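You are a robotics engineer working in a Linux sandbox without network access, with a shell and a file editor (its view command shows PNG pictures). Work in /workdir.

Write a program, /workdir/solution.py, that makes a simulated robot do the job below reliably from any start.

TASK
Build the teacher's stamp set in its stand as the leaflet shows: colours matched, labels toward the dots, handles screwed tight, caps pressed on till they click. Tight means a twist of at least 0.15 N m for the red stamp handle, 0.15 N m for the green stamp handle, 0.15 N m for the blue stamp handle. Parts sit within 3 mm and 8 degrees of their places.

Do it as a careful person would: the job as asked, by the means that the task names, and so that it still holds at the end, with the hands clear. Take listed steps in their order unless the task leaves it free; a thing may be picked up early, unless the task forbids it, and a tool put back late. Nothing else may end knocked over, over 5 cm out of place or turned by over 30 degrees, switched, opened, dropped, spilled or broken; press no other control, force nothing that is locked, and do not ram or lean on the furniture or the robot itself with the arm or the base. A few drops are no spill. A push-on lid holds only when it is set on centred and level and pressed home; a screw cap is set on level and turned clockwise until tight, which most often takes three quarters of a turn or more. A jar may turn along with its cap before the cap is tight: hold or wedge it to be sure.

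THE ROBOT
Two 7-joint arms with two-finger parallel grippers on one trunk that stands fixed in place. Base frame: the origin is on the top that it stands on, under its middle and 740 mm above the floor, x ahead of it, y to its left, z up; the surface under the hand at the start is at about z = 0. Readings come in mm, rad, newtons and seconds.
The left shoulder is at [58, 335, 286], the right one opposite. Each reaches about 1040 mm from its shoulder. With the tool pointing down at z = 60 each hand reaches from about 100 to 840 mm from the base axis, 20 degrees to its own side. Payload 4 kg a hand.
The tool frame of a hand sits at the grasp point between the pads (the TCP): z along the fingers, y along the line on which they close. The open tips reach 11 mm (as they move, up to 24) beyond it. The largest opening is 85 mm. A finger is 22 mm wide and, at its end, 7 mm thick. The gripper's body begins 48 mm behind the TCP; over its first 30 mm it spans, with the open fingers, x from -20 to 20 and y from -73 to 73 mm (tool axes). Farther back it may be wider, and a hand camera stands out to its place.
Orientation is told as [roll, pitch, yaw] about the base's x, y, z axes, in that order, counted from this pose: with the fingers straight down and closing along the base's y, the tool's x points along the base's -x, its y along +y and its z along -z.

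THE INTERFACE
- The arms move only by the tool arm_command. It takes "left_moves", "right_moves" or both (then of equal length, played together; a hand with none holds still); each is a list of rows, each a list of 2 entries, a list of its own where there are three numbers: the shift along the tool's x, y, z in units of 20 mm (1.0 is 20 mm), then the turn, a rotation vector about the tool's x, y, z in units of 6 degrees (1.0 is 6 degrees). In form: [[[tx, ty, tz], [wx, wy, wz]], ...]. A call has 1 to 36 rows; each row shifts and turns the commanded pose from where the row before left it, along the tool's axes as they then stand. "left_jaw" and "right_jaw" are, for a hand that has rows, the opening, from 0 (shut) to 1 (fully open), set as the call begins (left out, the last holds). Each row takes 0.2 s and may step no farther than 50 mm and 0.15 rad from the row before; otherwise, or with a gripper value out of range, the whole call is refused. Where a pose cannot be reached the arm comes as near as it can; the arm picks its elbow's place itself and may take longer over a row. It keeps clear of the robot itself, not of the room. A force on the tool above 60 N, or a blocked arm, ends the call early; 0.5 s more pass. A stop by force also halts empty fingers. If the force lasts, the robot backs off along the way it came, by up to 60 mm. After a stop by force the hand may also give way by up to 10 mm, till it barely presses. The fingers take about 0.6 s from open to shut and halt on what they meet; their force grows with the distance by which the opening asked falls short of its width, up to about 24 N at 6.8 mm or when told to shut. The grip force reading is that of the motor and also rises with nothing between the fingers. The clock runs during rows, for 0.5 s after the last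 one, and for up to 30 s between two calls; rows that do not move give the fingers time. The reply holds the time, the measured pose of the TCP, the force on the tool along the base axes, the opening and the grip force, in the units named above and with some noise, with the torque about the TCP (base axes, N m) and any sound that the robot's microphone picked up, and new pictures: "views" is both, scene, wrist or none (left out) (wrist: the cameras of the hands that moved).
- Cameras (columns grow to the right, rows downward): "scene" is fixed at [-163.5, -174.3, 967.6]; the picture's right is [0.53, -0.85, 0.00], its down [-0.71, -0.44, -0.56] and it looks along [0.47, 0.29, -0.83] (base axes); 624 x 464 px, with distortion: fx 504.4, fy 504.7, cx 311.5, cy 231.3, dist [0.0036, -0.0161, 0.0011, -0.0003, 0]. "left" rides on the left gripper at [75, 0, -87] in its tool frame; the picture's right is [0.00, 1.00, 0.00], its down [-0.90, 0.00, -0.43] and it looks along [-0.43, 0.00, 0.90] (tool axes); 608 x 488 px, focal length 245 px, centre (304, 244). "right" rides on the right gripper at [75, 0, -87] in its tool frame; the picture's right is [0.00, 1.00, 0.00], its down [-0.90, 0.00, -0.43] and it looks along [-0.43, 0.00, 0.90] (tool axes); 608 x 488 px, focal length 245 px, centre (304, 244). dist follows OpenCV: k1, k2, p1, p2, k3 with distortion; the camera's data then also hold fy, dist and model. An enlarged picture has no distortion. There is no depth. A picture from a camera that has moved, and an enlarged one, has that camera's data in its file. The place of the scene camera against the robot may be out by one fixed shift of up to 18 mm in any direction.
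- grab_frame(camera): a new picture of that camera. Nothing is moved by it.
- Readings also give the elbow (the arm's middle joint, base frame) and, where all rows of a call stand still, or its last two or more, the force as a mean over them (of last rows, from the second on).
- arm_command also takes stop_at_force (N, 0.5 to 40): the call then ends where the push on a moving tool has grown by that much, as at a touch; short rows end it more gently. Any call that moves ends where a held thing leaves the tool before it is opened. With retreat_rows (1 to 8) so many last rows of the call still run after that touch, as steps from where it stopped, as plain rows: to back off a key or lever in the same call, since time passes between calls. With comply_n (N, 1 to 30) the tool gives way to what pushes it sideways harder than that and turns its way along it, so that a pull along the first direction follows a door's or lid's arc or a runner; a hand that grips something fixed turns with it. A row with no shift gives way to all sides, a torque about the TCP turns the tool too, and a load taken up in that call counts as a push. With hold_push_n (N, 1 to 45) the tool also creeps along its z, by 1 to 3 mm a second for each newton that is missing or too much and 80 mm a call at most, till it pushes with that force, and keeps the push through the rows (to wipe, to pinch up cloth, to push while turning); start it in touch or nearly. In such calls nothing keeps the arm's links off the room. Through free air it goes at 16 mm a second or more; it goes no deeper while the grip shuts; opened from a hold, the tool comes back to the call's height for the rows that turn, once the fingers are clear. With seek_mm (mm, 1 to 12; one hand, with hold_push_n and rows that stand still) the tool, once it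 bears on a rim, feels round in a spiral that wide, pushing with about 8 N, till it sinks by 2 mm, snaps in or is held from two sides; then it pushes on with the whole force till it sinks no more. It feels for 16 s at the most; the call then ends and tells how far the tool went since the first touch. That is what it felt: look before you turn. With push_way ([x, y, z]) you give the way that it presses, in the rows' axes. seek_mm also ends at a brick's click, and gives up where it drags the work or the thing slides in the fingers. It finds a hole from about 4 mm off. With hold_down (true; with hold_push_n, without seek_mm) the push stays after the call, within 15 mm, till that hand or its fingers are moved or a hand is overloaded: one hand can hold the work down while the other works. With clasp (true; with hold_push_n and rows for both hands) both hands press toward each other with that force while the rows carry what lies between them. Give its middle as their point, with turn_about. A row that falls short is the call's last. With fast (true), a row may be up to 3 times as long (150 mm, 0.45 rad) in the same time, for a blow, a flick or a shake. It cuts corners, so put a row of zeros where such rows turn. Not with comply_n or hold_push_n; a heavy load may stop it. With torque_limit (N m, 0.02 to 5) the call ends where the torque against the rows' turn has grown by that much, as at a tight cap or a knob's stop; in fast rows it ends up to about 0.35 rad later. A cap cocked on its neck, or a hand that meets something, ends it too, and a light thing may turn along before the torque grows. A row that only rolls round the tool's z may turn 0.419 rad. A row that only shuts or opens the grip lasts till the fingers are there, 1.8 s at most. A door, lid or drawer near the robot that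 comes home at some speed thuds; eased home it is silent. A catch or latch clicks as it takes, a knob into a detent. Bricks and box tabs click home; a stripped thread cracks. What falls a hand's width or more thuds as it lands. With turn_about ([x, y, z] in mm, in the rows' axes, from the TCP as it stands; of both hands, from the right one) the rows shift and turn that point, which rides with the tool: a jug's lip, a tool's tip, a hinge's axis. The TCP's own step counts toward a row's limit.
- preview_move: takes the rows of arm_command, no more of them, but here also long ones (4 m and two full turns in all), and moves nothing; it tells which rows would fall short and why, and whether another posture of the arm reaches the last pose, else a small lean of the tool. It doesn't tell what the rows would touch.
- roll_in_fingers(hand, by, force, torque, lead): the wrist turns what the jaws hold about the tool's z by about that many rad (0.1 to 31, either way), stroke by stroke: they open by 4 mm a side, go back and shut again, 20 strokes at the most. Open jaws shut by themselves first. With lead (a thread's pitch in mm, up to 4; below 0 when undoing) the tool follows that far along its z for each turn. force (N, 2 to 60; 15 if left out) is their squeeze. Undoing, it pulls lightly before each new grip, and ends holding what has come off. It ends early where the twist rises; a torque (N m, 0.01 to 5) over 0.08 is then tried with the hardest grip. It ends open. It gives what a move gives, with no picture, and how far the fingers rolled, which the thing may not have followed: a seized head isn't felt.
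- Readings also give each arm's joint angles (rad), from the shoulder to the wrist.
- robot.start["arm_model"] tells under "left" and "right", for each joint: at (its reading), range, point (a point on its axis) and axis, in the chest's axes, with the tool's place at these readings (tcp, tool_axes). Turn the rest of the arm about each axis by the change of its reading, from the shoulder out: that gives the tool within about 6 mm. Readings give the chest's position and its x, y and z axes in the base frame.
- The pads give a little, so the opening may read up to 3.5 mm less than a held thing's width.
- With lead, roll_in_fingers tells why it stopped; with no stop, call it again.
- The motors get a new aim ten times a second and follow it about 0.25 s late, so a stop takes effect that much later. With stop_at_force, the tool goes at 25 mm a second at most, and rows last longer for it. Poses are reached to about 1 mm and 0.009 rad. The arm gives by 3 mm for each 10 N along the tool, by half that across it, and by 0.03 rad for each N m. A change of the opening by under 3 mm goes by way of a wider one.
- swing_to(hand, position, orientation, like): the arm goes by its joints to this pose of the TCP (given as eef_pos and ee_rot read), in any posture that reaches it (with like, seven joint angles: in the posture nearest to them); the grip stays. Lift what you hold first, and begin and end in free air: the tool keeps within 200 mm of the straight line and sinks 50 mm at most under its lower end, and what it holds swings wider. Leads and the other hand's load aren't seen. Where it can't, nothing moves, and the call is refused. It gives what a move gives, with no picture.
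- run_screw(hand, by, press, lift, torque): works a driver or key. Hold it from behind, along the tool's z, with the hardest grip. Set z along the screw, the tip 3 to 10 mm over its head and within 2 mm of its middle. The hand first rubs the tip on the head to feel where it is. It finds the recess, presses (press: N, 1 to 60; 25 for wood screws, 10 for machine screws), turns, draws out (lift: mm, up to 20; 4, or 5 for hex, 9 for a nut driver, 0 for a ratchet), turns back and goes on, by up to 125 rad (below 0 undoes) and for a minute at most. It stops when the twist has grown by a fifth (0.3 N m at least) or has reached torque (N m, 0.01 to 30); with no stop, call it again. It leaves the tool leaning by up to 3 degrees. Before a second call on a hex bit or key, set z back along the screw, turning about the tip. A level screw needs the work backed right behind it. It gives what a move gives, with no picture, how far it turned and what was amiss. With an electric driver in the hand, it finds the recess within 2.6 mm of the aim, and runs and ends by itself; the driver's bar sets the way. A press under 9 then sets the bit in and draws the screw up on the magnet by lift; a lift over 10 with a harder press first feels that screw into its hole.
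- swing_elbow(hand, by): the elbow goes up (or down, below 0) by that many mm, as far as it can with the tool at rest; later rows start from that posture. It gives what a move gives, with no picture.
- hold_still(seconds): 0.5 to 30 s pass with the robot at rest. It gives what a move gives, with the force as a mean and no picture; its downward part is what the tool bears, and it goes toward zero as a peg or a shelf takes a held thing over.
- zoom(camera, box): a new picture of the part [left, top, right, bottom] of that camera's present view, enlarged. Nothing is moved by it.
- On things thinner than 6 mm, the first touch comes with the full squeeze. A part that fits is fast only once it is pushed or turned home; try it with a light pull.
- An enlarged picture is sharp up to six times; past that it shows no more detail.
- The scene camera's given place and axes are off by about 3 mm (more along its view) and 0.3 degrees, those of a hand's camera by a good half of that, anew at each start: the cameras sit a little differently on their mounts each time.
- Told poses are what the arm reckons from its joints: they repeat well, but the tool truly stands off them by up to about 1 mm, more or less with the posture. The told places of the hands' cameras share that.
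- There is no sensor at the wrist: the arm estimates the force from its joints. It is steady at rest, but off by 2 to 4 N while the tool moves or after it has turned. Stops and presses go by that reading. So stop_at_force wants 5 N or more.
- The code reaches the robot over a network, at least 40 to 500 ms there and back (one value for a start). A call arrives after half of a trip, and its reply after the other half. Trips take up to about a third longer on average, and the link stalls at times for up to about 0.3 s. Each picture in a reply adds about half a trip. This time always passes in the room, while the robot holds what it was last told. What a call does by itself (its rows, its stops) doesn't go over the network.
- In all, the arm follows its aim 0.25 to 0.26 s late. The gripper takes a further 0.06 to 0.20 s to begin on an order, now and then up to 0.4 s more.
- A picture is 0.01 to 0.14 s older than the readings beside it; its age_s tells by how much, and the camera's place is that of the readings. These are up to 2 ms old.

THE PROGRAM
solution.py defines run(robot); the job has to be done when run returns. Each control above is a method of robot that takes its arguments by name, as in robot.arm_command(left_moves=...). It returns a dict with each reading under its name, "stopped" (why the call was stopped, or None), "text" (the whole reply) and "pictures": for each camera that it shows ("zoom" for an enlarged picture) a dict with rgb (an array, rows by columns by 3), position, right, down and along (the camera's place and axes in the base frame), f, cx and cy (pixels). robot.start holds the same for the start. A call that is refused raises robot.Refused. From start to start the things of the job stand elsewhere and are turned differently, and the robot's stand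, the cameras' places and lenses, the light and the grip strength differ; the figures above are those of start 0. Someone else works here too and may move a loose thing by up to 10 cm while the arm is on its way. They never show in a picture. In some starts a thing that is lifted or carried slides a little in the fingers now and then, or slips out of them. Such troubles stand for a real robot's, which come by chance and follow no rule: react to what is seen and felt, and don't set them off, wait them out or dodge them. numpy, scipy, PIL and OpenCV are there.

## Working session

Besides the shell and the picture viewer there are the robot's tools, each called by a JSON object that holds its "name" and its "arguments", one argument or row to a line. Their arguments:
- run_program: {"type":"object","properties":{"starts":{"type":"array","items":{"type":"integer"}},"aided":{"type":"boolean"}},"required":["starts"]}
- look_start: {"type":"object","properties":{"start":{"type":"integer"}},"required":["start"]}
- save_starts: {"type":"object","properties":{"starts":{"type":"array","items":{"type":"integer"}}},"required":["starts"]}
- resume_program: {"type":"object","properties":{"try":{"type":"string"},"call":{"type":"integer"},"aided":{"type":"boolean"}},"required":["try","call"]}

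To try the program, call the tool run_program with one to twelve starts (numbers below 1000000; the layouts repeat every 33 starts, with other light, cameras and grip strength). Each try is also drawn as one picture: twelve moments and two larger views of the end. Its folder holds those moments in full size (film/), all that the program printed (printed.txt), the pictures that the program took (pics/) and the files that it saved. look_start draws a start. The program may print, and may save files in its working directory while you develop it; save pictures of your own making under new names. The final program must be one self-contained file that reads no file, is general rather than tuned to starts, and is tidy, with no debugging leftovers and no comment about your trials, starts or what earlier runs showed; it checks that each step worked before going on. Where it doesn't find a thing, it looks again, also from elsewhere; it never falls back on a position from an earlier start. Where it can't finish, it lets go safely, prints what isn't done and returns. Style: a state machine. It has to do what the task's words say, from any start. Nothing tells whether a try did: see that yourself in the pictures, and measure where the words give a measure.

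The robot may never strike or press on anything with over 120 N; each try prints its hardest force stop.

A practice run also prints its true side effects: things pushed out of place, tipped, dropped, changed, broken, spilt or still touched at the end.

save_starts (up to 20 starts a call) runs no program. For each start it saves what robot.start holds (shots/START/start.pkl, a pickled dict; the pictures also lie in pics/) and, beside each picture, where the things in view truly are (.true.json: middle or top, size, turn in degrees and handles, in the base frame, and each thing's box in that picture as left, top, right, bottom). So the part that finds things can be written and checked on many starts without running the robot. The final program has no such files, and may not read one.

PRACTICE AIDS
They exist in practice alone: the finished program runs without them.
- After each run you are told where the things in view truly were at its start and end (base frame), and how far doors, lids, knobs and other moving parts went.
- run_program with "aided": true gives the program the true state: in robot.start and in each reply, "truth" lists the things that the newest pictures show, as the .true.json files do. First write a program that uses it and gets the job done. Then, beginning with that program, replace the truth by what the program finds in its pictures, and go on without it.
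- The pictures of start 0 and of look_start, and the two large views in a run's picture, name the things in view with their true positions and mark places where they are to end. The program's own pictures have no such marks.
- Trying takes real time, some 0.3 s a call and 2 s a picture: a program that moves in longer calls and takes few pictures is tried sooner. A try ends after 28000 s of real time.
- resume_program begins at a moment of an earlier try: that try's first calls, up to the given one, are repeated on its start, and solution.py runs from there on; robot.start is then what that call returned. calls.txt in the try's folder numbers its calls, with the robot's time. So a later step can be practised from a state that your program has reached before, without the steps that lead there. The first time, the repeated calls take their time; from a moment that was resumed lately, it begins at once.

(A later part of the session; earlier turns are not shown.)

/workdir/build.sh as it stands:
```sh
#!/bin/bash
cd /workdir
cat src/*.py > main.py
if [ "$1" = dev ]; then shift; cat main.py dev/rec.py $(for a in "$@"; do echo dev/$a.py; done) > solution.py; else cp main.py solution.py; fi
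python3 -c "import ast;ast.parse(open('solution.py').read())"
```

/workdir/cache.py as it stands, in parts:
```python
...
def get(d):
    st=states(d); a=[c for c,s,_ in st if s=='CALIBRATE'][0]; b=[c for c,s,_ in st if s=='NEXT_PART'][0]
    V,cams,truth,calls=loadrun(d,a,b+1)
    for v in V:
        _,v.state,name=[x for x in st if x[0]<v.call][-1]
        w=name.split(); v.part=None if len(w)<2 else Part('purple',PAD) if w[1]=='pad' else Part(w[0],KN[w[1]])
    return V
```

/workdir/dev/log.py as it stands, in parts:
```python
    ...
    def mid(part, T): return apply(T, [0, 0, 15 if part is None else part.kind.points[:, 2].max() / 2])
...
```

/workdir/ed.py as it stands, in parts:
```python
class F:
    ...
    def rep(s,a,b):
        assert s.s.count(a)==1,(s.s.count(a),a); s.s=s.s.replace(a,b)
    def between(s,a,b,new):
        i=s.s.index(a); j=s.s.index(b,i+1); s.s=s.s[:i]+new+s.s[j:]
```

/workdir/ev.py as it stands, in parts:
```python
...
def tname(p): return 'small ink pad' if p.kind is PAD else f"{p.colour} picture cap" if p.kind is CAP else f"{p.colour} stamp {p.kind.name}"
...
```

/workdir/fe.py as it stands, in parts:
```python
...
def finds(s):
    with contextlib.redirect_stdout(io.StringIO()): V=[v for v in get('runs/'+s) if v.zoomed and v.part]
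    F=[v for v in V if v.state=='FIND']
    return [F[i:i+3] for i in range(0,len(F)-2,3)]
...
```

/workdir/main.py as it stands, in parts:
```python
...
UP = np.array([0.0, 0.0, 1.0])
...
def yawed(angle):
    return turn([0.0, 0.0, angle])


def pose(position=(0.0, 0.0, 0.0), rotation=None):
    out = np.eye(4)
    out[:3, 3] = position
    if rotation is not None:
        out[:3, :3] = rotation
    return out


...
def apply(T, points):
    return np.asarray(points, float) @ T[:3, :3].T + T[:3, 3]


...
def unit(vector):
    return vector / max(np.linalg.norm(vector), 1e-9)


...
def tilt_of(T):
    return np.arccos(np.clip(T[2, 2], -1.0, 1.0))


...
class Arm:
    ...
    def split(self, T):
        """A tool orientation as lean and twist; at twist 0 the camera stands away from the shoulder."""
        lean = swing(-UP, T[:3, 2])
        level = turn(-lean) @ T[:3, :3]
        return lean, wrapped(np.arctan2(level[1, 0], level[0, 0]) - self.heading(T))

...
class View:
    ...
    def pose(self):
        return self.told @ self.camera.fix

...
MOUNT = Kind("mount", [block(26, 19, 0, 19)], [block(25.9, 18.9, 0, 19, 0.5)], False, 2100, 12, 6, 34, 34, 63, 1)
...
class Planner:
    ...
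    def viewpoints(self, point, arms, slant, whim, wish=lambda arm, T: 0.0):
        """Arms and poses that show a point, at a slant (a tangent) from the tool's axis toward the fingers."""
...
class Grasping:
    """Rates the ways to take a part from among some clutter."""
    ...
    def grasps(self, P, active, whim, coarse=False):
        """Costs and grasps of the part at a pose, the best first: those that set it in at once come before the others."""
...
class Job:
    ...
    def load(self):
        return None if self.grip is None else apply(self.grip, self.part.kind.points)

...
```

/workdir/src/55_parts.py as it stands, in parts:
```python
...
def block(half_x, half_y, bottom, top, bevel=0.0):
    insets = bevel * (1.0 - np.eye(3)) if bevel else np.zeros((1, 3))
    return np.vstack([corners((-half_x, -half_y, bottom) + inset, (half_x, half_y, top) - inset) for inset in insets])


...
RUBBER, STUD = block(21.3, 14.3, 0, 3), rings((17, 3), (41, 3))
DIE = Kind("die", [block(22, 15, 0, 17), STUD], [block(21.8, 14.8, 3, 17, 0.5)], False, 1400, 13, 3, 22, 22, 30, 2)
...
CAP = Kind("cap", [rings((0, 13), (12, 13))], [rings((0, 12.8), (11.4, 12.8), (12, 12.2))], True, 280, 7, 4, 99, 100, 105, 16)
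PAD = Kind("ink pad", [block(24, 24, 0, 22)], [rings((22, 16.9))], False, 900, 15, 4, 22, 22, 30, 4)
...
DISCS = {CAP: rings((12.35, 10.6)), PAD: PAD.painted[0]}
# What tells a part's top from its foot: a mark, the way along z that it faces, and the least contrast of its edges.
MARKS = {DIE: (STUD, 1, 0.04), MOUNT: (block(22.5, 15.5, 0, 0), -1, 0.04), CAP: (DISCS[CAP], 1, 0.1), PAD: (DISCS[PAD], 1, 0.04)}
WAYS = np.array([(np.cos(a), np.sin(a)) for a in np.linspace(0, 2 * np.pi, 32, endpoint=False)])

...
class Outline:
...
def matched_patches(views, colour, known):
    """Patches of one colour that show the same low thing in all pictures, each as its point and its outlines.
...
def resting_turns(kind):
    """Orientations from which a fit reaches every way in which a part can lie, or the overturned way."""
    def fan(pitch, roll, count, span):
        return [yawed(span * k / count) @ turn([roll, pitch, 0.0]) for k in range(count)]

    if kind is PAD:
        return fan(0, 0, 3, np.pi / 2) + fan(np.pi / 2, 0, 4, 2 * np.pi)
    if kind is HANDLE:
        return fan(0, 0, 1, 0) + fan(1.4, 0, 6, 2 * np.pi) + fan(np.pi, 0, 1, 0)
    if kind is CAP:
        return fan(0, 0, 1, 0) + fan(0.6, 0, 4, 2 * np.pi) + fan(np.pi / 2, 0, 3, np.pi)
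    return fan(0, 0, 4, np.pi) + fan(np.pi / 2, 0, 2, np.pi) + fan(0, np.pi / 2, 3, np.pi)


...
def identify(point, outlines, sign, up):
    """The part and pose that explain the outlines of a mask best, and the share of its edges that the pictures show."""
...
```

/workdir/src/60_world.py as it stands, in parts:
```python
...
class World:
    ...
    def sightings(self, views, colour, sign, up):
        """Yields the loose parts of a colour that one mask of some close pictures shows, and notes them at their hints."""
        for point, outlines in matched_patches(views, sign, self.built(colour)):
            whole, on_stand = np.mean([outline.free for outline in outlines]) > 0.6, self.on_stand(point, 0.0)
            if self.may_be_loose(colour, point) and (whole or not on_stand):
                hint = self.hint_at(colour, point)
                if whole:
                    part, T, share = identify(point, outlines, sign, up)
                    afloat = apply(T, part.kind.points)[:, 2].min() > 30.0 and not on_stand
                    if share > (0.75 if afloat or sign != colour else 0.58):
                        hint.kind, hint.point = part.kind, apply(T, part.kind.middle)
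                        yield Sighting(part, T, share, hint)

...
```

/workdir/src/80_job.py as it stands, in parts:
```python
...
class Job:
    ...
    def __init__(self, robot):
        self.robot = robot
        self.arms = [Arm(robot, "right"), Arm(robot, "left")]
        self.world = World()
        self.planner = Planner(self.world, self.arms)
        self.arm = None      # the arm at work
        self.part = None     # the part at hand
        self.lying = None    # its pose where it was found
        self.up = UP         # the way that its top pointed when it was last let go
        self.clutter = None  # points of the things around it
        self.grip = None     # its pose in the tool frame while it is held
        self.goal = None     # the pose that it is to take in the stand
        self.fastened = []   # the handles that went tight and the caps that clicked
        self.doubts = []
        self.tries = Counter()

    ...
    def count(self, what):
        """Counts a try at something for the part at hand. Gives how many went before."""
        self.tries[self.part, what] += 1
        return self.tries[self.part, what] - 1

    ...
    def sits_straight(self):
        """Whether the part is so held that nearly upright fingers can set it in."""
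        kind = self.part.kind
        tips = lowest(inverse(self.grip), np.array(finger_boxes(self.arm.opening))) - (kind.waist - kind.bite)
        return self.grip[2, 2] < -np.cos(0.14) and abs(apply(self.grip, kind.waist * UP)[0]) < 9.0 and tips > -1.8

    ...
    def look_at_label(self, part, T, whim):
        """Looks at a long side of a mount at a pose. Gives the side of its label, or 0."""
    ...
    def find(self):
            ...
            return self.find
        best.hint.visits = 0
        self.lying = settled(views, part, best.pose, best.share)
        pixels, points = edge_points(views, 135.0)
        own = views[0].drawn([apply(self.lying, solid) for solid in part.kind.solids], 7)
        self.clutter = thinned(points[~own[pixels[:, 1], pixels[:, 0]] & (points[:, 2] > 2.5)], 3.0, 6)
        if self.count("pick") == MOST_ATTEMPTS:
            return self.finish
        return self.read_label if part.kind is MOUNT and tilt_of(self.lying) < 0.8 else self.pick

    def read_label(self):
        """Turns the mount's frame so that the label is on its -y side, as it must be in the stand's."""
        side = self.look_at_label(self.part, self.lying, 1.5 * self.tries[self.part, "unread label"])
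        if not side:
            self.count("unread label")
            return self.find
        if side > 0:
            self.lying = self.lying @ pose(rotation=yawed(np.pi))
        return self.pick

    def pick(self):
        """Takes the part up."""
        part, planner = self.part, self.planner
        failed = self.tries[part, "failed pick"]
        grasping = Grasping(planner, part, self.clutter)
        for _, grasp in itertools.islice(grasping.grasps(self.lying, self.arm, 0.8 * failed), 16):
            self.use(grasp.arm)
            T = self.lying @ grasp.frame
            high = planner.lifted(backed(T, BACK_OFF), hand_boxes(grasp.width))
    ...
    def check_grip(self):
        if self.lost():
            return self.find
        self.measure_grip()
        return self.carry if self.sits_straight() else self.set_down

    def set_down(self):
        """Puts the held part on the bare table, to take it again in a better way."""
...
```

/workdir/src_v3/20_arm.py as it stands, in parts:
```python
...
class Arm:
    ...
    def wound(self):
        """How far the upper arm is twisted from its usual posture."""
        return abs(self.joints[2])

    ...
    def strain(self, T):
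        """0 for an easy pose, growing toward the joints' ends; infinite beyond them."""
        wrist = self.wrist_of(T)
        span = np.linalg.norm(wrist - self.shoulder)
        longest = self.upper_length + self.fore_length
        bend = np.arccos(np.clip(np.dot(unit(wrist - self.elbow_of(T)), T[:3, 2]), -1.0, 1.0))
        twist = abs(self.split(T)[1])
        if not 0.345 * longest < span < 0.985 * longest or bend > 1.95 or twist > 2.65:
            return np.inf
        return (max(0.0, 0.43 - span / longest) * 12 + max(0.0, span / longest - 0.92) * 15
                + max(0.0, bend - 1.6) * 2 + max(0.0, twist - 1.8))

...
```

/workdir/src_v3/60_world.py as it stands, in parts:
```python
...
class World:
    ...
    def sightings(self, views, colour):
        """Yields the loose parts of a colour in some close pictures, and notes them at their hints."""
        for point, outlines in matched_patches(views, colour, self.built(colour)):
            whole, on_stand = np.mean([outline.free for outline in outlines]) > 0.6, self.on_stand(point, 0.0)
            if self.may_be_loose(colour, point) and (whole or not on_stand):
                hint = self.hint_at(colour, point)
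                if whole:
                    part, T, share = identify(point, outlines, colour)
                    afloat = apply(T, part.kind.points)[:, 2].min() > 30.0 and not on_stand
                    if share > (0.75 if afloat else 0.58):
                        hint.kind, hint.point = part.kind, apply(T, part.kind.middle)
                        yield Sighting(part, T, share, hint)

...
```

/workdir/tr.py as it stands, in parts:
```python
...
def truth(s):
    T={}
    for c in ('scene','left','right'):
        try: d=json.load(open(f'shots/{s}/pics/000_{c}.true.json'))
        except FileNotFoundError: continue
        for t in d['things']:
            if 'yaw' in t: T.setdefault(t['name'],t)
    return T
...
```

```bash
cd /workdir && cat > v/t1.py <<'EOF'
import sys; sys.path.insert(0,'/workdir')
import snap,time,itertools,numpy as np
from main import *
job=snap.load('v/snap_014_start11_602.pkl')
T=job.lying; middle=apply(T,MOUNT.middle)
def frontal(arm, tool):
    return 12.0 * max(0.0, 0.4 - abs(unit(apply(tool, arm.camera.mount[:3, 3]) - middle) @ T[:3, 1]))
for slant in (0.5,0.3,0.1,-0.2):
    t=time.time()
    r=list(itertools.islice(job.planner.viewpoints(middle,job.arms,slant,0.0,frontal),5))
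    print(slant,time.time()-t)
    for a,P in r: print('  ',a.side,np.round(P[:3,3]),np.round(a.split(P)[0],2),round(a.split(P)[1],2),round(frontal(a,P),2))
g=Grasping(job.planner,job.part,job.clutter)
for c,gr in itertools.islice(g.grasps(T,job.arm,0.0),8): print(round(c,1),gr.arm.side,np.degrees(gr.azimuth),round(np.degrees(gr.pitch)),gr.slack)
EOF
python3 v/t1.py
```

```text
0.5 1.575775146484375
   left [708. 150. 107.] [ 0.42 -0.42  0.  ] -1.52 0.0
   left [721. 182. 135.] [ 0.21 -0.21  0.  ] -2.05 0.0
   left [664. 176. 208.] [-0.  -0.3  0. ] -1.97 0.0
   left [674. 141. 199.] [ 0.21 -0.21  0.  ] -1.99 0.0
   left [685. 221. 227.] [ 0.42 -0.42  0.  ] 1.99 0.11
0.3 1.6779820919036865
   left [723. 175. 126.] [ 0.42 -0.42  0.  ] 2.11 0.0
   right [724. 175. 127.] [ 0.42 -0.42  0.  ] 1.06 0.0
   right [726. 176. 129.] [ 0.42 -0.42  0.  ] 1.58 0.0
   left [724. 185. 131.] [ 0.42 -0.42  0.  ] -1.59 0.0
   left [719. 180. 218.] [ 0.21 -0.21  0.  ] -2.08 0.0
0.1 1.3947529792785645
   right [732. 133. 111.] [ 0.42 -0.42  0.  ] 1.12 0.0
   left [730. 133. 109.] [ 0.42 -0.42  0.  ] 2.16 0.0
   left [705. 140. 100.] [ 0.42 -0.42  0.  ] 1.65 0.48
   right [708. 138. 102.] [ 0.42 -0.42  0.  ] 0.57 0.43
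   right [754. 140. 125.] [ 0.42 -0.42  0.  ] 1.65 0.0
-0.2 0.8948683738708496
   left [631. 130. 197.] [-0.  -0.3  0. ] 1.28 0.0
   left [665. 142. 124.] [-0.  -0.3  0. ] 1.24 0.0
   left [665. 127. 111.] [ 0.21 -0.21  0.  ] 1.22 0.76
   left [602. 166. 189.] [ 0.21 -0.21  0.  ] 0.65 0.13
   left [680. 118. 115.] [-0.  -0.6  0. ] 1.82 0.0
4.7 left 90.0 15 14.0
22.5 left 90.0 30 14.0
```

```bash
cd /workdir
python3 - <<'EOF'
from ed import F
with F('55_parts.py') as f:
    f.rep('''MARKS = {DIE: (STUD, 1, 0.04), MOUNT: (block(22.5, 15.5, 0, 0), -1, 0.04), CAP: (DISCS[CAP], 1, 0.1), PAD: (DISCS[PAD], 1, 0.04)}''',
'''MARKS = {DIE: (STUD, 1, 0.04), MOUNT: (block(22.5, 15.5, 0, 0), -1, 0.04),
         CAP: (DISCS[CAP], 1, 0.27), PAD: (DISCS[PAD], 1, 0.04)}''')
    f.rep('''    return fan(0, 0, 4, np.pi) + fan(np.pi / 2, 0, 2, np.pi) + fan(0, np.pi / 2, 3, np.pi)''',
'''    leaning = fan(0.9, 0, 6, 2 * np.pi) if kind is DIE else []
    return fan(0, 0, 4, np.pi) + fan(np.pi / 2, 0, 2, np.pi) + fan(0, np.pi / 2, 3, np.pi) + leaning''')
with F('60_world.py') as f:
    f.rep("if share > (0.75 if afloat or sign != colour else 0.58):","if share > (0.75 if afloat else 0.58):")
with F('20_arm.py') as f:
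    f.rep('''        """How far the upper arm is twisted from its usual posture."""
        return abs(self.joints[2])''','''        """How far the upper arm or the forearm is twisted from its usual posture."""
        return max(abs(self.joints[2]), abs(self.joints[4]) - 0.6)''')
    f.rep("+ max(0.0, bend - 1.6) * 2 + max(0.0, twist - 1.8))","+ max(0.0, bend - 1.6, 0.5 - bend) * 2 + max(0.0, twist - 1.8))")
with F('80_job.py') as f:
    f.rep('''        self.up = UP         # the way''','''        self.unread = False  # whether it is a mount whose label has yet to be found
        self.up = UP         # the way''')
    f.rep('''        return self.read_label if part.kind is MOUNT and tilt_of(self.lying) < 0.8 else self.pick
''','''        self.unread = part.kind is MOUNT
        return self.read_label if self.unread and tilt_of(self.lying) < 0.8 else self.pick
''')
    f.between('''    def read_label(self):''','''    def pick(self):''','''    def read_label(self):
        """Puts the label on the -y side of the mount's frame, as in the stand's; an unread one is moved elsewhere first."""
        side = self.look_at_label(self.part, self.lying, 1.5 * self.tries[self.part, "unread label"])
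        if side > 0:
            self.lying = self.lying @ pose(rotation=yawed(np.pi))
        self.unread = not side
        return self.pick if side or self.count("unread label") % 2 else self.find

''')
    f.rep("return self.carry if self.sits_straight() else self.set_down\n\n    def set_down","return self.carry if self.sits_straight() and not self.unread else self.set_down\n\n    def set_down")
EOF
./build.sh dev log; cat > v/t2.py <<'EOF'
import sys; sys.path.insert(0,'/workdir')
from fe import *
for vs in finds('014_start11'):
    if not 540<vs[0].call<590: continue
    p0=vs[0].part; t=vs[-1].truth.get(tname(p0))
    for point,ol in matched_patches(vs,p0.colour,[]):
        if np.mean([o.free for o in ol])<=0.6: continue
        t0=time.time(); p,T,q=identify(point,ol,p0.colour,UP)
        print(vs[0].call,p,np.round(mid(p,T)),round(np.degrees(tilt_of(T))),round(q,2),t and (t['centre'],t['tilt']),round(time.time()-t0,1))
EOF
python3 v/t2.py
```

```text
546 red mount [779. 237.  12.] 8 0.84 ([334.0, -378.0, 15.0], 130) 0.8
556 red die [ 334. -380.   16.] 128 0.94 ([334.0, -378.0, 15.0], 130) 0.8
564 red cap [ 323. -173.    7.] 1 0.97 ([334.0, -378.0, 15.0], 130) 0.9
564 red handle [ 397. -120.   27.] 0 0.97 ([334.0, -378.0, 15.0], 130) 1.0
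572 red die [ 334. -379.   15.] 129 0.86 ([334.0, -378.0, 15.0], 130) 1.4
580 red handle [ 397. -120.   27.] 0 0.98 ([334.0, -378.0, 15.0], 130) 1.0
580 red cap [ 323. -173.    6.] 1 0.98 ([334.0, -378.0, 15.0], 130) 0.7
588 red handle [ 397. -120.   27.] 1 0.92 ([334.0, -378.0, 15.0], 130) 0.6
588 red cap [ 323. -173.    6.] 1 0.98 ([334.0, -378.0, 15.0], 130) 0.5
588 red cap [371.  53.  35.] 86 0.31 ([334.0, -378.0, 15.0], 130) 0.7
```

{"name": "run_program", "arguments": {
  "starts": [99,103,106,107,109,110,111,114,116,117,118,120],
  "aided": true
}}

```text
start 99: the program ran to its end; ended at 1273 s after 676 calls; force stops 0; side effects: none; picture: runs/015_start99/film.png
truly, at the start (base frame, mm): stamp stand middle [311.0, 146.0, 15.0], turned -110.0 degrees; red stamp die middle [348.0, 305.0, 21.0], turned -8.0 degrees; red stamp mount middle [211.0, -40.0, 14.0], turned -112.0 degrees; green stamp die middle [153.0, 69.0, 21.0], turned -109.0 degrees; green stamp mount middle [124.0, -131.0, 10.0], turned -150.0 degrees; blue stamp die middle [103.0, -17.0, 21.0], turned 176.0 degrees; blue stamp mount middle [492.0, -143.0, 10.0], turned -159.0 degrees; small ink pad middle [201.0, 441.0, 18.0], turned 29.0 degrees; red stamp handle middle [312.0, 407.0, 34.0], turned 16.0 degrees; red picture cap middle [507.0, 449.0, 6.0], turned -9.0 degrees; green stamp handle middle [272.0, 305.0, 26.0], turned 0.0 degrees; green picture cap middle [525.0, 536.0, 6.0], turned 137.0 degrees; blue picture cap middle [206.0, 336.0, 6.0], turned 123.0 degrees; stamp set leaflet middle [550.0, 196.0, 133.0], turned -89.0 degrees; die tray middle [305.0, -65.0, 6.0], turned 0.0 degrees; handle board middle [300.0, 450.0, 10.0], turned -90.0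 degrees
truly, at the end (base frame, mm): stamp stand middle [309.0, 132.0, 15.0], turned -114.0 degrees; red stamp mount middle [373.0, 149.0, 43.0], turned -113.0 degrees; green stamp mount middle [340.0, 72.0, 43.0], turned -113.0 degrees; blue stamp mount middle [297.0, 183.0, 43.0], turned -114.0 degrees; small ink pad middle [255.0, 109.0, 33.0], turned -24.0 degrees; red stamp handle middle [373.0, 149.0, 79.0], turned 11.0 degrees; red picture cap middle [373.0, 149.0, 105.0], turned -93.0 degrees; green stamp handle middle [340.0, 72.0, 79.0], turned -74.0 degrees; green picture cap middle [340.0, 72.0, 105.0], turned 103.0 degrees; blue stamp handle middle [297.0, 183.0, 79.0], turned -156.0 degrees; blue picture cap middle [297.0, 183.0, 105.0], turned -168.0 degrees; blue printed t-shirt middle [365.0, -287.0, 37.0], its own corners (two of the hem, then the upper outer ends) [[285.0, -295.0, 6.0], [358.0, -278.0, 5.0], [411.0, -387.0, 5.0], [309.0, -217.0, 5.0]], the middle of its top edge [457.0, -311.0, 6.0], 20% lying open; shirt tub middle [370.0, -300.0, 45.0], turned -90.0 degrees; handle board middle [300.0, 450.0, 10.0], turned -90.0 degrees; copier power switch middle [808.0, 510.0, 185.0], turned to 50.0 degrees (shut 0.0, open 50.0); stamp set leaflet middle [550.0, 196.0, 133.0], turned -89.0 degrees
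truly, parts that move: copier power switch turns from 0 (shut) to 50 (open) degrees: 50 at the start, 50 to 50 on the way, 50 at the end
The stamp set is built.

start 103: the program ran to its end; ended at 1299 s after 623 calls; force stops 0; side effects: none; picture: runs/015_start103/film.png
truly, at the start (base frame, mm): stamp stand middle [323.0, 211.0, 15.0], turned 9.0 degrees; red stamp mount middle [499.0, -117.0, 10.0], turned -125.0 degrees; green stamp die middle [164.0, 142.0, 21.0], turned 29.0 degrees; green stamp mount middle [398.0, 54.0, 10.0], turned 123.0 degrees; blue stamp mount middle [316.0, 66.0, 10.0], turned -137.0 degrees; small ink pad middle [179.0, 307.0, 11.0], turned 115.0 degrees; red stamp handle middle [154.0, 234.0, 26.0], turned 112.0 degrees; red picture cap middle [370.0, 408.0, 14.0], turned -68.0 degrees; green stamp handle middle [462.0, 583.0, 26.0], turned 100.0 degrees; green picture cap middle [176.0, 451.0, 6.0], turned -58.0 degrees; blue stamp handle middle [366.0, 620.0, 26.0], turned 31.0 degrees; blue picture cap middle [283.0, 583.0, 6.0], turned 87.0 degrees; die tray middle [305.0, -65.0, 6.0], turned 0.0 degrees; stamp set leaflet middle [545.0, 199.0, 133.0], turned -91.0 degrees; handle board middle [300.0, 450.0, 10.0], turned -90.0 degrees; blue printed t-shirt middle [365.0, -287.0, 37.0], its own corners (two of the hem, then the upper outer ends) [[285.0, -295.0, 6.0], [358.0, -279.0, 5.0], [411.0, -387.0, 5.0], [309.0, -217.0, 5.0]], the middle of its top edge [457.0, -311.0, 6.0], 20% lying open
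truly, at the end (base frame, mm): stamp stand middle [323.0, 201.0, 15.0], turned 8.0 degrees; red stamp die middle [274.0, 246.0, 43.0], turned -171.0 degrees; red stamp mount middle [273.0, 246.0, 43.0], turned 9.0 degrees; green stamp mount middle [357.0, 258.0, 43.0], turned 8.0 degrees; blue stamp mount middle [286.0, 163.0, 43.0], turned 8.0 degrees; small ink pad middle [369.0, 167.0, 33.0], turned 8.0 degrees; red stamp handle middle [274.0, 246.0, 79.0], turned 79.0 degrees; red picture cap middle [274.0, 246.0, 105.0], turned -115.0 degrees; green stamp handle middle [357.0, 259.0, 79.0], turned 83.0 degrees; green picture cap middle [357.0, 259.0, 105.0], turned -55.0 degrees; blue stamp handle middle [286.0, 163.0, 79.0], turned -33.0 degrees; blue picture cap middle [286.0, 163.0, 105.0], turned -25.0 degrees; blue printed t-shirt middle [365.0, -287.0, 37.0], its own corners (two of the hem, then the upper outer ends) [[285.0, -295.0, 6.0], [358.0, -279.0, 5.0], [411.0, -387.0, 5.0], [309.0, -217.0, 5.0]], the middle of its top edge [457.0, -311.0, 6.0], 20% lying open; shirt tub middle [370.0, -300.0, 45.0], turned -90.0 degrees; handle board middle [300.0, 450.0, 10.0], turned -90.0 degrees; stamp set leaflet middle [545.0, 199.0, 133.0], turned -91.0 degrees
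The stamp set is built.

start 106: the program ran to its end; ended at 1863 s after 768 calls; force stops 0; side effects: none; picture: runs/015_start106/film.png
truly, at the start (base frame, mm): stamp stand middle [310.0, 215.0, 15.0], turned 144.0 degrees; red stamp die middle [205.0, -64.0, 21.0], turned 66.0 degrees; red stamp mount middle [561.0, -14.0, 10.0], turned 3.0 degrees; green stamp die middle [441.0, -54.0, 25.0], turned -58.0 degrees; green stamp mount middle [283.0, 28.0, 14.0], turned 31.0 degrees; blue stamp die middle [173.0, 40.0, 21.0], turned -96.0 degrees; blue stamp mount middle [385.0, 43.0, 14.0], turned -11.0 degrees; small ink pad middle [316.0, 410.0, 19.0], turned -124.0 degrees; red stamp handle middle [223.0, 477.0, 26.0], turned -152.0 degrees; red picture cap middle [248.0, 419.0, 11.0], turned 32.0 degrees; green stamp handle middle [342.0, 678.0, 26.0], turned 177.0 degrees; green picture cap middle [519.0, 522.0, 6.0], turned 56.0 degrees; blue stamp handle middle [396.0, 665.0, 26.0], turned 102.0 degrees; blue picture cap middle [259.0, 560.0, 14.0], turned -89.0 degrees; handle board middle [350.0, 500.0, 10.0], turned -90.0 degrees; die tray middle [355.0, -15.0, 6.0], turned 0.0 degrees
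truly, at the end (base frame, mm): stamp stand middle [309.0, 213.0, 15.0], turned 144.0 degrees; red stamp mount middle [313.0, 146.0, 43.0], turned 146.0 degrees; green stamp mount middle [245.0, 196.0, 43.0], turned 145.0 degrees; blue stamp mount middle [362.0, 214.0, 43.0], turned 145.0 degrees; small ink pad middle [298.0, 270.0, 33.0], turned -126.0 degrees; red stamp handle middle [313.0, 147.0, 79.0], turned -75.0 degrees; red picture cap middle [313.0, 147.0, 105.0], turned -167.0 degrees; green stamp handle middle [245.0, 196.0, 79.0], turned -28.0 degrees; green picture cap middle [245.0, 196.0, 105.0], turned -72.0 degrees; blue stamp handle middle [362.0, 214.0, 79.0], turned 20.0 degrees; blue picture cap middle [362.0, 214.0, 105.0], turned 165.0 degrees; blue printed t-shirt middle [415.0, -237.0, 37.0], its own corners (two of the hem, then the upper outer ends) [[335.0, -245.0, 6.0], [408.0, -229.0, 5.0], [461.0, -337.0, 5.0], [359.0, -167.0, 5.0]], the middle of its top edge [507.0, -261.0, 6.0], 20% lying open; shirt tub middle [420.0, -250.0, 45.0], turned -90.0 degrees; handle board middle [350.0, 500.0, 10.0], turned -90.0 degrees
truly, parts that move: copier power switch turns from 0 (shut) to 50 (open) degrees: 50 at the start, 50 to 50 on the way, 50 at the end
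The stamp set is built.

start 107: the program ran to its end; ended at 1236 s after 547 calls; force stops 0; side effects: none; picture: runs/015_start107/film.png
truly, at the start (base frame, mm): stamp stand middle [412.0, 21.0, 15.0], turned 0.0 degrees; red stamp die middle [626.0, -138.0, 21.0], turned 78.0 degrees; red stamp mount middle [709.0, 120.0, 14.0], turned 33.0 degrees; green stamp die middle [697.0, -183.0, 21.0], turned -71.0 degrees; green stamp mount middle [545.0, -77.0, 10.0], turned 138.0 degrees; blue stamp die middle [768.0, -136.0, 21.0], turned 38.0 degrees; blue stamp mount middle [706.0, 49.0, 14.0], turned 99.0 degrees; small ink pad middle [200.0, 44.0, 19.0], turned -140.0 degrees; red stamp handle middle [165.0, 275.0, 14.0], turned 22.0 degrees; red picture cap middle [250.0, -127.0, 6.0], turned 175.0 degrees; green stamp handle middle [318.0, -122.0, 26.0], turned 51.0 degrees; green picture cap middle [572.0, 93.0, 6.0], turned -167.0 degrees; blue stamp handle middle [297.0, -29.0, 34.0], turned 163.0 degrees; stamp set leaflet middle [395.0, 280.0, 133.0], turned -7.0 degrees; handle board middle [200.0, 50.0, 10.0], turned 0.0 degrees; die tray middle [715.0, 55.0, 6.0], turned 90.0 degrees
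truly, at the end (base frame, mm): stamp stand middle [412.0, 20.0, 15.0], turned 0.0 degrees; red stamp mount middle [370.0, 72.0, 44.0], turned 0.0 degrees; green stamp mount middle [454.0, 72.0, 43.0], turned 1.0 degrees; blue stamp mount middle [371.0, -12.0, 43.0], turned 2.0 degrees; small ink pad middle [200.0, 44.0, 19.0], turned -140.0 degrees; red stamp handle middle [165.0, 275.0, 14.0], turned 22.0 degrees; red picture cap middle [250.0, -127.0, 6.0], turned 175.0 degrees; green stamp handle middle [454.0, 72.0, 79.0], turned 95.0 degrees; green picture cap middle [572.0, 93.0, 6.0], turned -167.0 degrees; blue stamp handle middle [370.0, -13.0, 79.0], turned -141.0 degrees; stamp set leaflet middle [395.0, 280.0, 133.0], turned -7.0 degrees
truly, parts that move: copier power switch turns from 0 (shut) to 50 (open) degrees: 50 at the start, 50 to 50 on the way, 50 at the end
Not done: the red handle is not in its place; the blue cap is not in its place; the green cap is not in its place; the red cap is not in its place; the ink pad is not in its place.

start 109: the program ran to its end; ended at 1426 s after 719 calls; force stops 0; side effects: none; picture: runs/015_start109/film.png
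truly, at the start (base frame, mm): stamp stand middle [433.0, 53.0, 15.0], turned 18.0 degrees; red stamp die middle [750.0, -98.0, 21.0], turned -47.0 degrees; red stamp mount middle [582.0, 95.0, 10.0], turned 165.0 degrees; green stamp die middle [667.0, 28.0, 25.0], turned 38.0 degrees; green stamp mount middle [724.0, 255.0, 10.0], turned -72.0 degrees; blue stamp die middle [394.0, -157.0, 21.0], turned 126.0 degrees; blue stamp mount middle [588.0, -33.0, 10.0], turned 81.0 degrees; small ink pad middle [310.0, -127.0, 11.0], turned 156.0 degrees; red stamp handle middle [180.0, -15.0, 34.0], turned 22.0 degrees; red picture cap middle [239.0, -115.0, 6.0], turned -2.0 degrees; green stamp handle middle [278.0, -57.0, 26.0], turned -161.0 degrees; green picture cap middle [162.0, 259.0, 6.0], turned 157.0 degrees; blue stamp handle middle [195.0, -96.0, 26.0], turned 172.0 degrees; blue picture cap middle [63.0, 151.0, 6.0], turned -104.0 degrees; stamp set leaflet middle [440.0, 290.0, 133.0], turned 0.0 degrees; handle board middle [200.0, 50.0, 10.0], turned 0.0 degrees
truly, at the end (base frame, mm): stamp stand middle [433.0, 53.0, 15.0], turned 18.0 degrees; red stamp mount middle [376.0, 89.0, 43.0], turned 18.0 degrees; green stamp mount middle [457.0, 115.0, 43.0], turned 18.0 degrees; blue stamp mount middle [403.0, 9.0, 43.0], turned 19.0 degrees; small ink pad middle [485.0, 28.0, 33.0], turned -162.0 degrees; red stamp handle middle [376.0, 89.0, 79.0], turned 13.0 degrees; red picture cap middle [376.0, 89.0, 105.0], turned 24.0 degrees; green stamp handle middle [457.0, 115.0, 79.0], turned -158.0 degrees; green picture cap middle [457.0, 115.0, 105.0], turned -159.0 degrees; blue stamp handle middle [404.0, 9.0, 79.0], turned 174.0 degrees;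 blue picture cap middle [404.0, 9.0, 105.0], turned -74.0 degrees; stamp set leaflet middle [440.0, 290.0, 133.0], turned 0.0 degrees
truly, parts that move: copier power switch turns from 0 (shut) to 50 (open) degrees: 50 at the start, 50 to 50 on the way, 50 at the end
The stamp set is built.

start 110: the program ran to its end; ended at 1495 s after 603 calls; force stops 0; side effects: none; picture: runs/015_start110/film.png
truly, at the start (base frame, mm): stamp stand middle [415.0, 30.0, 15.0], turned 0.0 degrees; red stamp die middle [582.0, 84.0, 21.0], turned -167.0 degrees; red stamp mount middle [778.0, 235.0, 10.0], turned -91.0 degrees; green stamp die middle [678.0, 30.0, 25.0], turned -162.0 degrees; green stamp mount middle [735.0, -211.0, 10.0], turned 90.0 degrees; blue stamp die middle [557.0, 10.0, 21.0], turned -170.0 degrees; blue stamp mount middle [709.0, 104.0, 14.0], turned -8.0 degrees; small ink pad middle [282.0, -37.0, 19.0], turned 112.0 degrees; red stamp handle middle [396.0, -119.0, 26.0], turned -93.0 degrees; red picture cap middle [323.0, -172.0, 6.0], turned -7.0 degrees; green stamp handle middle [269.0, 164.0, 26.0], turned -96.0 degrees; green picture cap middle [210.0, -64.0, 6.0], turned -149.0 degrees; blue picture cap middle [153.0, 97.0, 14.0], turned 107.0 degrees; stamp set leaflet middle [440.0, 290.0, 133.0], turned 0.0 degrees; handle board middle [200.0, 50.0, 10.0], turned 0.0 degrees; die tray middle [715.0, 55.0, 6.0], turned 90.0 degrees
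truly, at the end (base frame, mm): stamp stand middle [413.0, 32.0, 15.0], turned 2.0 degrees; red stamp die middle [370.0, 83.0, 43.0], turned -178.0 degrees; red stamp mount middle [370.0, 83.0, 44.0], turned 1.0 degrees; green stamp die middle [454.0, 85.0, 43.0], turned -178.0 degrees; green stamp mount middle [453.0, 84.0, 44.0], turned 2.0 degrees; blue stamp die middle [372.0, -1.0, 43.0], turned -179.0 degrees; blue stamp mount middle [372.0, -1.0, 44.0], turned 1.0 degrees; small ink pad middle [282.0, -37.0, 19.0], turned 112.0 degrees; red stamp handle middle [396.0, -119.0, 26.0], turned -93.0 degrees; red picture cap middle [323.0, -172.0, 6.0], turned -7.0 degrees; green stamp handle middle [269.0, 164.0, 26.0], turned -96.0 degrees; green picture cap middle [210.0, -64.0, 6.0], turned -149.0 degrees; blue stamp handle middle [157.0, 319.0, 26.0], turned 75.0 degrees; blue picture cap middle [153.0, 97.0, 14.0], turned 107.0 degrees; stamp set leaflet middle [440.0, 290.0, 133.0], turned 0.0 degrees
truly, parts that move: copier power switch turns from 0 (shut) to 50 (open) degrees: 50 at the start, 50 to 50 on the way, 50 at the end
Not done: the blue handle is not in its place; the green handle is not in its place; the red handle is not in its place; the blue cap is not in its place; the green cap is not in its place; the red cap is not in its place; the ink pad is not in its place.

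start 111: the program ran to its end; ended at 1561 s after 666 calls; force stops 0; side effects: none; picture: runs/015_start111/film.png
truly, at the start (base frame, mm): stamp stand middle [222.0, 123.0, 15.0], turned -93.0 degrees; red stamp die middle [422.0, -242.0, 21.0], turned -157.0 degrees; red stamp mount middle [259.0, -192.0, 14.0], turned 88.0 degrees; green stamp die middle [341.0, -218.0, 25.0], turned 25.0 degrees; green stamp mount middle [193.0, -216.0, 14.0], turned 106.0 degrees; blue stamp die middle [25.0, -165.0, 21.0], turned 130.0 degrees; blue stamp mount middle [123.0, -35.0, 10.0], turned 87.0 degrees; small ink pad middle [204.0, 463.0, 16.0], turned 132.0 degrees; red stamp handle middle [279.0, 521.0, 26.0], turned -133.0 degrees; red picture cap middle [87.0, 254.0, 6.0], turned 111.0 degrees; green stamp handle middle [36.0, 178.0, 26.0], turned -25.0 degrees; green picture cap middle [224.0, 255.0, 14.0], turned -56.0 degrees; blue stamp handle middle [278.0, 330.0, 34.0], turned 168.0 degrees; blue picture cap middle [455.0, 392.0, 6.0], turned 63.0 degrees; stamp set leaflet middle [490.0, 110.0, 133.0], turned -90.0 degrees; copier power switch middle [758.0, 410.0, 185.0], turned to 50.0 degrees (shut 0.0, open 50.0)
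truly, at the end (base frame, mm): stamp stand middle [224.0, 121.0, 15.0], turned -94.0 degrees; red stamp mount middle [278.0, 158.0, 43.0], turned -94.0 degrees; green stamp mount middle [273.0, 75.0, 43.0], turned -93.0 degrees; blue stamp mount middle [195.0, 164.0, 43.0], turned -93.0 degrees; small ink pad middle [181.0, 82.0, 33.0], turned 176.0 degrees; red stamp handle middle [279.0, 159.0, 79.0], turned 82.0 degrees; red picture cap middle [279.0, 159.0, 105.0], turned -161.0 degrees; green stamp handle middle [273.0, 75.0, 79.0], turned -161.0 degrees; green picture cap middle [273.0, 75.0, 105.0], turned -18.0 degrees; blue stamp handle middle [195.0, 165.0, 79.0], turned 81.0 degrees; blue picture cap middle [195.0, 165.0, 105.0], turned -82.0 degrees; blue printed t-shirt middle [315.0, -387.0, 37.0], its own corners (two of the hem, then the upper outer ends) [[235.0, -395.0, 6.0], [308.0, -379.0, 5.0], [361.0, -487.0, 5.0], [259.0, -317.0, 5.0]], the middle of its top edge [407.0, -411.0, 6.0], 20% lying open; shirt tub middle [320.0, -400.0, 45.0], turned -90.0 degrees; copier power switch middle [758.0, 410.0, 185.0], turned to 50.0 degrees (shut 0.0, open 50.0); die tray middle [255.0, -165.0, 6.0], turned 0.0 degrees; handle board middle [261.0, 341.0, 10.0], turned -89.0 degrees
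truly, parts that move: copier power switch turns from 0 (shut) to 50 (open) degrees: 50 at the start, 50 to 50 on the way, 50 at the end
The stamp set is built.

start 114: the program ran to its end; ended at 1334 s after 586 calls; force stops 0; side effects: none; picture: runs/015_start114/film.png
truly, at the start (base frame, mm): stamp stand middle [204.0, 67.0, 15.0], turned -91.0 degrees; red stamp die middle [438.0, -214.0, 21.0], turned -77.0 degrees; red stamp mount middle [246.0, -240.0, 14.0], turned -130.0 degrees; green stamp die middle [147.0, -57.0, 21.0], turned 61.0 degrees; green stamp mount middle [173.0, -251.0, 14.0], turned 0.0 degrees; blue stamp die middle [34.0, -144.0, 21.0], turned 13.0 degrees; blue stamp mount middle [164.0, -189.0, 14.0], turned 164.0 degrees; small ink pad middle [275.0, 449.0, 11.0], turned 129.0 degrees; red stamp handle middle [35.0, 121.0, 26.0], turned 34.0 degrees; red picture cap middle [194.0, 282.0, 14.0], turned 88.0 degrees; green stamp handle middle [148.0, 353.0, 34.0], turned -116.0 degrees; green picture cap middle [215.0, 360.0, 14.0], turned 131.0 degrees; blue stamp handle middle [257.0, 245.0, 34.0], turned -73.0 degrees; blue picture cap middle [431.0, 320.0, 6.0], turned 36.0 degrees; stamp set leaflet middle [490.0, 60.0, 133.0], turned -90.0 degrees; copier power switch middle [758.0, 360.0, 185.0], turned to 50.0 degrees (shut 0.0, open 50.0)
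truly, at the end (base frame, mm): stamp stand middle [204.0, 67.0, 15.0], turned -91.0 degrees; red stamp mount middle [256.0, 108.0, 43.0], turned -90.0 degrees; green stamp mount middle [254.0, 25.0, 43.0], turned -91.0 degrees; blue stamp mount middle [173.0, 110.0, 43.0], turned -91.0 degrees; small ink pad middle [163.0, 25.0, 33.0], turned -1.0 degrees; red stamp handle middle [256.0, 109.0, 79.0], turned -19.0 degrees; red picture cap middle [256.0, 109.0, 105.0], turned 148.0 degrees; green stamp handle middle [255.0, 25.0, 79.0], turned -142.0 degrees; green picture cap middle [255.0, 25.0, 105.0], turned -147.0 degrees; blue stamp handle middle [173.0, 110.0, 79.0], turned -87.0 degrees; blue picture cap middle [173.0, 110.0, 105.0], turned -104.0 degrees; copier power switch middle [758.0, 360.0, 185.0], turned to 50.0 degrees (shut 0.0, open 50.0); blue printed t-shirt middle [316.0, -437.0, 37.0], its own corners (two of the hem, then the upper outer ends) [[235.0, -445.0, 6.0], [308.0, -428.0, 5.0], [361.0, -537.0, 5.0], [259.0, -367.0, 5.0]], the middle of its top edge [407.0, -461.0, 6.0], 20% lying open; shirt tub middle [320.0, -450.0, 45.0], turned -90.0 degrees; stamp set leaflet middle [490.0, 60.0, 133.0], turned -90.0 degrees; handle board middle [232.0, 287.0, 10.0], turned -93.0 degrees
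truly, parts that move: copier power switch turns from 0 (shut) to 50 (open) degrees: 50 at the start, 50 to 50 on the way, 50 at the end
The stamp set is built.

start 116: the program ran to its end; ended at 1181 s after 558 calls; force stops 0; side effects: none; picture: runs/015_start116/film.png
truly, at the start (base frame, mm): stamp stand middle [252.0, 89.0, 15.0], turned 179.0 degrees; red stamp die middle [398.0, -8.0, 21.0], turned -43.0 degrees; red stamp mount middle [312.0, -188.0, 14.0], turned -152.0 degrees; green stamp die middle [389.0, 152.0, 21.0], turned 91.0 degrees; green stamp mount middle [492.0, -242.0, 10.0], turned 18.0 degrees; blue stamp die middle [200.0, -37.0, 21.0], turned -152.0 degrees; blue stamp mount middle [232.0, -126.0, 14.0], turned -144.0 degrees; small ink pad middle [225.0, 316.0, 19.0], turned 27.0 degrees; red stamp handle middle [287.0, 493.0, 26.0], turned 119.0 degrees; red picture cap middle [455.0, 463.0, 6.0], turned 53.0 degrees; green stamp handle middle [236.0, 232.0, 26.0], turned -98.0 degrees; green picture cap middle [461.0, 349.0, 6.0], turned 81.0 degrees; blue stamp handle middle [189.0, 429.0, 26.0], turned -125.0 degrees; blue picture cap middle [409.0, 299.0, 6.0], turned -91.0 degrees; stamp set leaflet middle [549.0, 96.0, 133.0], turned -90.0 degrees; die tray middle [305.0, -165.0, 6.0], turned 0.0 degrees
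truly, at the end (base frame, mm): stamp stand middle [252.0, 88.0, 15.0], turned 179.0 degrees; red stamp mount middle [292.0, 35.0, 43.0], turned 180.0 degrees; green stamp mount middle [209.0, 38.0, 43.0], turned -180.0 degrees; blue stamp die middle [294.0, 119.0, 43.0], turned 179.0 degrees; blue stamp mount middle [294.0, 118.0, 43.0], turned 179.0 degrees; small ink pad middle [211.0, 129.0, 33.0], turned -91.0 degrees; red stamp handle middle [293.0, 35.0, 79.0], turned -49.0 degrees; red picture cap middle [293.0, 35.0, 105.0], turned 6.0 degrees; green stamp handle middle [209.0, 38.0, 79.0], turned -139.0 degrees; green picture cap middle [209.0, 38.0, 105.0], turned 102.0 degrees; blue stamp handle middle [294.0, 119.0, 79.0], turned 36.0 degrees; blue picture cap middle [294.0, 119.0, 105.0], turned -161.0 degrees; blue printed t-shirt middle [365.0, -387.0, 37.0], its own corners (two of the hem, then the upper outer ends) [[285.0, -395.0, 6.0], [358.0, -378.0, 5.0], [411.0, -487.0, 5.0], [309.0, -317.0, 5.0]], the middle of its top edge [457.0, -411.0, 6.0], 20% lying open; shirt tub middle [370.0, -400.0, 45.0], turned -90.0 degrees; die tray middle [305.0, -165.0, 6.0], turned 0.0 degrees; handle board middle [300.0, 350.0, 10.0], turned -90.0 degrees
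truly, parts that move: yellow gift box left lid wing turns from 90 (shut) to 0 (open) degrees: 0 at the start, 0 to 0 on the way, 0 at the end; yellow gift box back wall turns from 90 (shut) to 0 (open) degrees: -0 at the start, -0 to -0 on the way, -0 at the end; yellow gift box lid turns from 90 (shut) to 0 (open) degrees: -0 at the start, -0 to -0 on the way, -0 at the end; yellow gift box left back ear turns from 90 (shut) to 0 (open) degrees: 0 at the start, 0 to 0 on the way, 0 at the end; yellow gift box front wall turns from 90 (shut) to 0 (open) degrees: -0 at the start, -0 to -0 on the way, -0 at the end
The stamp set is built.

start 117: the program ran to its end; ended at 1342 s after 623 calls; force stops 0; side effects: none; picture: runs/015_start117/film.png
truly, at the start (base frame, mm): stamp stand middle [415.0, 30.0, 15.0], turned 0.0 degrees; red stamp die middle [759.0, 56.0, 25.0], turned 105.0 degrees; red stamp mount middle [773.0, -189.0, 10.0], turned -115.0 degrees; green stamp die middle [724.0, 258.0, 21.0], turned 133.0 degrees; green stamp mount middle [565.0, -141.0, 10.0], turned 17.0 degrees; blue stamp die middle [576.0, 37.0, 21.0], turned -96.0 degrees; blue stamp mount middle [566.0, -37.0, 10.0], turned -56.0 degrees; small ink pad middle [225.0, 38.0, 19.0], turned 105.0 degrees; red stamp handle middle [272.0, -126.0, 26.0], turned 27.0 degrees; red picture cap middle [187.0, -88.0, 6.0], turned -9.0 degrees; green stamp handle middle [334.0, -204.0, 26.0], turned -87.0 degrees; green picture cap middle [29.0, 136.0, 6.0], turned 173.0 degrees; blue stamp handle middle [211.0, 138.0, 34.0], turned -87.0 degrees; blue picture cap middle [305.0, 8.0, 12.0], turned -92.0 degrees; stamp set leaflet middle [454.0, 297.0,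 133.0], turned -1.0 degrees; handle board middle [200.0, 50.0, 10.0], turned 0.0 degrees
truly, at the end (base frame, mm): stamp stand middle [415.0, 31.0, 15.0], turned 1.0 degrees; red stamp mount middle [372.0, 81.0, 43.0], turned 1.0 degrees; green stamp mount middle [456.0, 84.0, 43.0], turned 1.0 degrees; blue stamp mount middle [373.0, -2.0, 43.0], turned 2.0 degrees; small ink pad middle [458.0, -9.0, 33.0], turned -179.0 degrees; red stamp handle middle [372.0, 82.0, 79.0], turned 53.0 degrees; red picture cap middle [372.0, 82.0, 105.0], turned 78.0 degrees; green stamp handle middle [456.0, 84.0, 79.0], turned -11.0 degrees; green picture cap middle [456.0, 84.0, 105.0], turned 53.0 degrees; blue stamp handle middle [373.0, -2.0, 79.0], turned -178.0 degrees; blue picture cap middle [373.0, -2.0, 105.0], turned -46.0 degrees; stamp set leaflet middle [454.0, 297.0, 133.0], turned -1.0 degrees
truly, parts that move: copier power switch turns from 0 (shut) to 50 (open) degrees: 50 at the start, 50 to 50 on the way, 50 at the end
The stamp set is built.

start 118: the program ran to its end; ended at 1354 s after 618 calls; force stops 0; side effects: none; picture: runs/015_start118/film.png
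truly, at the start (base frame, mm): stamp stand middle [403.0, 15.0, 15.0], turned 1.0 degrees; red stamp die middle [608.0, -150.0, 21.0], turned 80.0 degrees; red stamp mount middle [564.0, 2.0, 10.0], turned -168.0 degrees; green stamp die middle [697.0, 230.0, 21.0], turned 43.0 degrees; green stamp mount middle [796.0, 218.0, 10.0], turned 176.0 degrees; blue stamp die middle [571.0, 68.0, 21.0], turned -2.0 degrees; blue stamp mount middle [681.0, 45.0, 14.0], turned 139.0 degrees; small ink pad middle [127.0, -34.0, 19.0], turned 175.0 degrees; red stamp handle middle [45.0, 98.0, 26.0], turned 83.0 degrees; red picture cap middle [346.0, -125.0, 6.0], turned 3.0 degrees; green stamp handle middle [173.0, 211.0, 26.0], turned 46.0 degrees; green picture cap middle [205.0, -123.0, 6.0], turned 165.0 degrees; blue stamp handle middle [205.0, -16.0, 34.0], turned -10.0 degrees; blue picture cap middle [210.0, 96.0, 14.0], turned 167.0 degrees; stamp set leaflet middle [442.0, 297.0, 133.0], turned -2.0 degrees; die tray middle [715.0, 55.0, 6.0], turned 90.0 degrees
truly, at the end (base frame, mm): stamp stand middle [399.0, 15.0, 15.0], turned 0.0 degrees; red stamp mount middle [357.0, 67.0, 43.0], turned 0.0 degrees; green stamp mount middle [442.0, 67.0, 43.0], turned 0.0 degrees; blue stamp mount middle [358.0, -17.0, 43.0], turned 0.0 degrees; small ink pad middle [440.0, -24.0, 33.0], turned -180.0 degrees; red stamp handle middle [357.0, 68.0, 79.0], turned 78.0 degrees; red picture cap middle [357.0, 68.0, 105.0], turned -23.0 degrees; green stamp handle middle [441.0, 68.0, 79.0], turned -117.0 degrees; green picture cap middle [441.0, 68.0, 105.0], turned -175.0 degrees; blue stamp handle middle [357.0, -17.0, 79.0], turned -55.0 degrees; blue picture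 cap middle [357.0, -17.0, 105.0], turned 107.0 degrees; stamp set leaflet middle [442.0, 297.0, 133.0], turned -2.0 degrees
truly, parts that move: copier power switch turns from 0 (shut) to 50 (open) degrees: 50 at the start, 50 to 50 on the way, 50 at the end
The stamp set is built.

start 120: the program ran to its end; ended at 1378 s after 606 calls; force stops 0; side effects: none; picture: runs/015_start120/film.png
truly, at the start (base frame, mm): stamp stand middle [415.0, 30.0, 15.0], turned 0.0 degrees; red stamp die middle [815.0, -45.0, 21.0], turned 90.0 degrees; red stamp mount middle [756.0, -94.0, 10.0], turned 174.0 degrees; green stamp die middle [485.0, 156.0, 21.0], turned -36.0 degrees; green stamp mount middle [750.0, 234.0, 10.0], turned -6.0 degrees; blue stamp die middle [690.0, 122.0, 25.0], turned 164.0 degrees; blue stamp mount middle [588.0, 15.0, 10.0], turned -109.0 degrees; small ink pad middle [226.0, -126.0, 11.0], turned -11.0 degrees; red stamp handle middle [605.0, -170.0, 26.0], turned 80.0 degrees; red picture cap middle [342.0, -177.0, 6.0], turned 18.0 degrees; green stamp handle middle [147.0, 23.0, 34.0], turned -124.0 degrees; green picture cap middle [207.0, 58.0, 14.0], turned -97.0 degrees; blue stamp handle middle [551.0, 93.0, 26.0], turned -83.0 degrees; blue picture cap middle [294.0, -22.0, 14.0], turned -77.0 degrees; stamp set leaflet middle [430.0, 302.0, 133.0], turned 1.0 degrees; die tray middle [715.0, 55.0, 6.0], turned 90.0 degrees
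truly, at the end (base frame, mm): stamp stand middle [409.0, 28.0, 15.0], turned 1.0 degrees; red stamp mount middle [367.0, 79.0, 43.0], turned 1.0 degrees; green stamp mount middle [450.0, 80.0, 43.0], turned 1.0 degrees; blue stamp mount middle [368.0, -5.0, 43.0], turned 1.0 degrees; small ink pad middle [451.0, -11.0, 33.0], turned 1.0 degrees; red stamp handle middle [366.0, 79.0, 79.0], turned -177.0 degrees; red picture cap middle [366.0, 79.0, 105.0], turned -1.0 degrees; green stamp handle middle [450.0, 80.0, 79.0], turned -138.0 degrees; green picture cap middle [450.0, 80.0, 105.0], turned -76.0 degrees; blue stamp handle middle [367.0, -5.0, 79.0], turned -75.0 degrees; blue picture cap middle [367.0, -5.0, 105.0], turned -78.0 degrees; stamp set leaflet middle [430.0, 302.0, 133.0], turned 1.0 degrees
truly, parts that move: copier power switch turns from 0 (shut) to 50 (open) degrees: 50 at the start, 50 to 50 on the way, 50 at the end
The stamp set is built.
```

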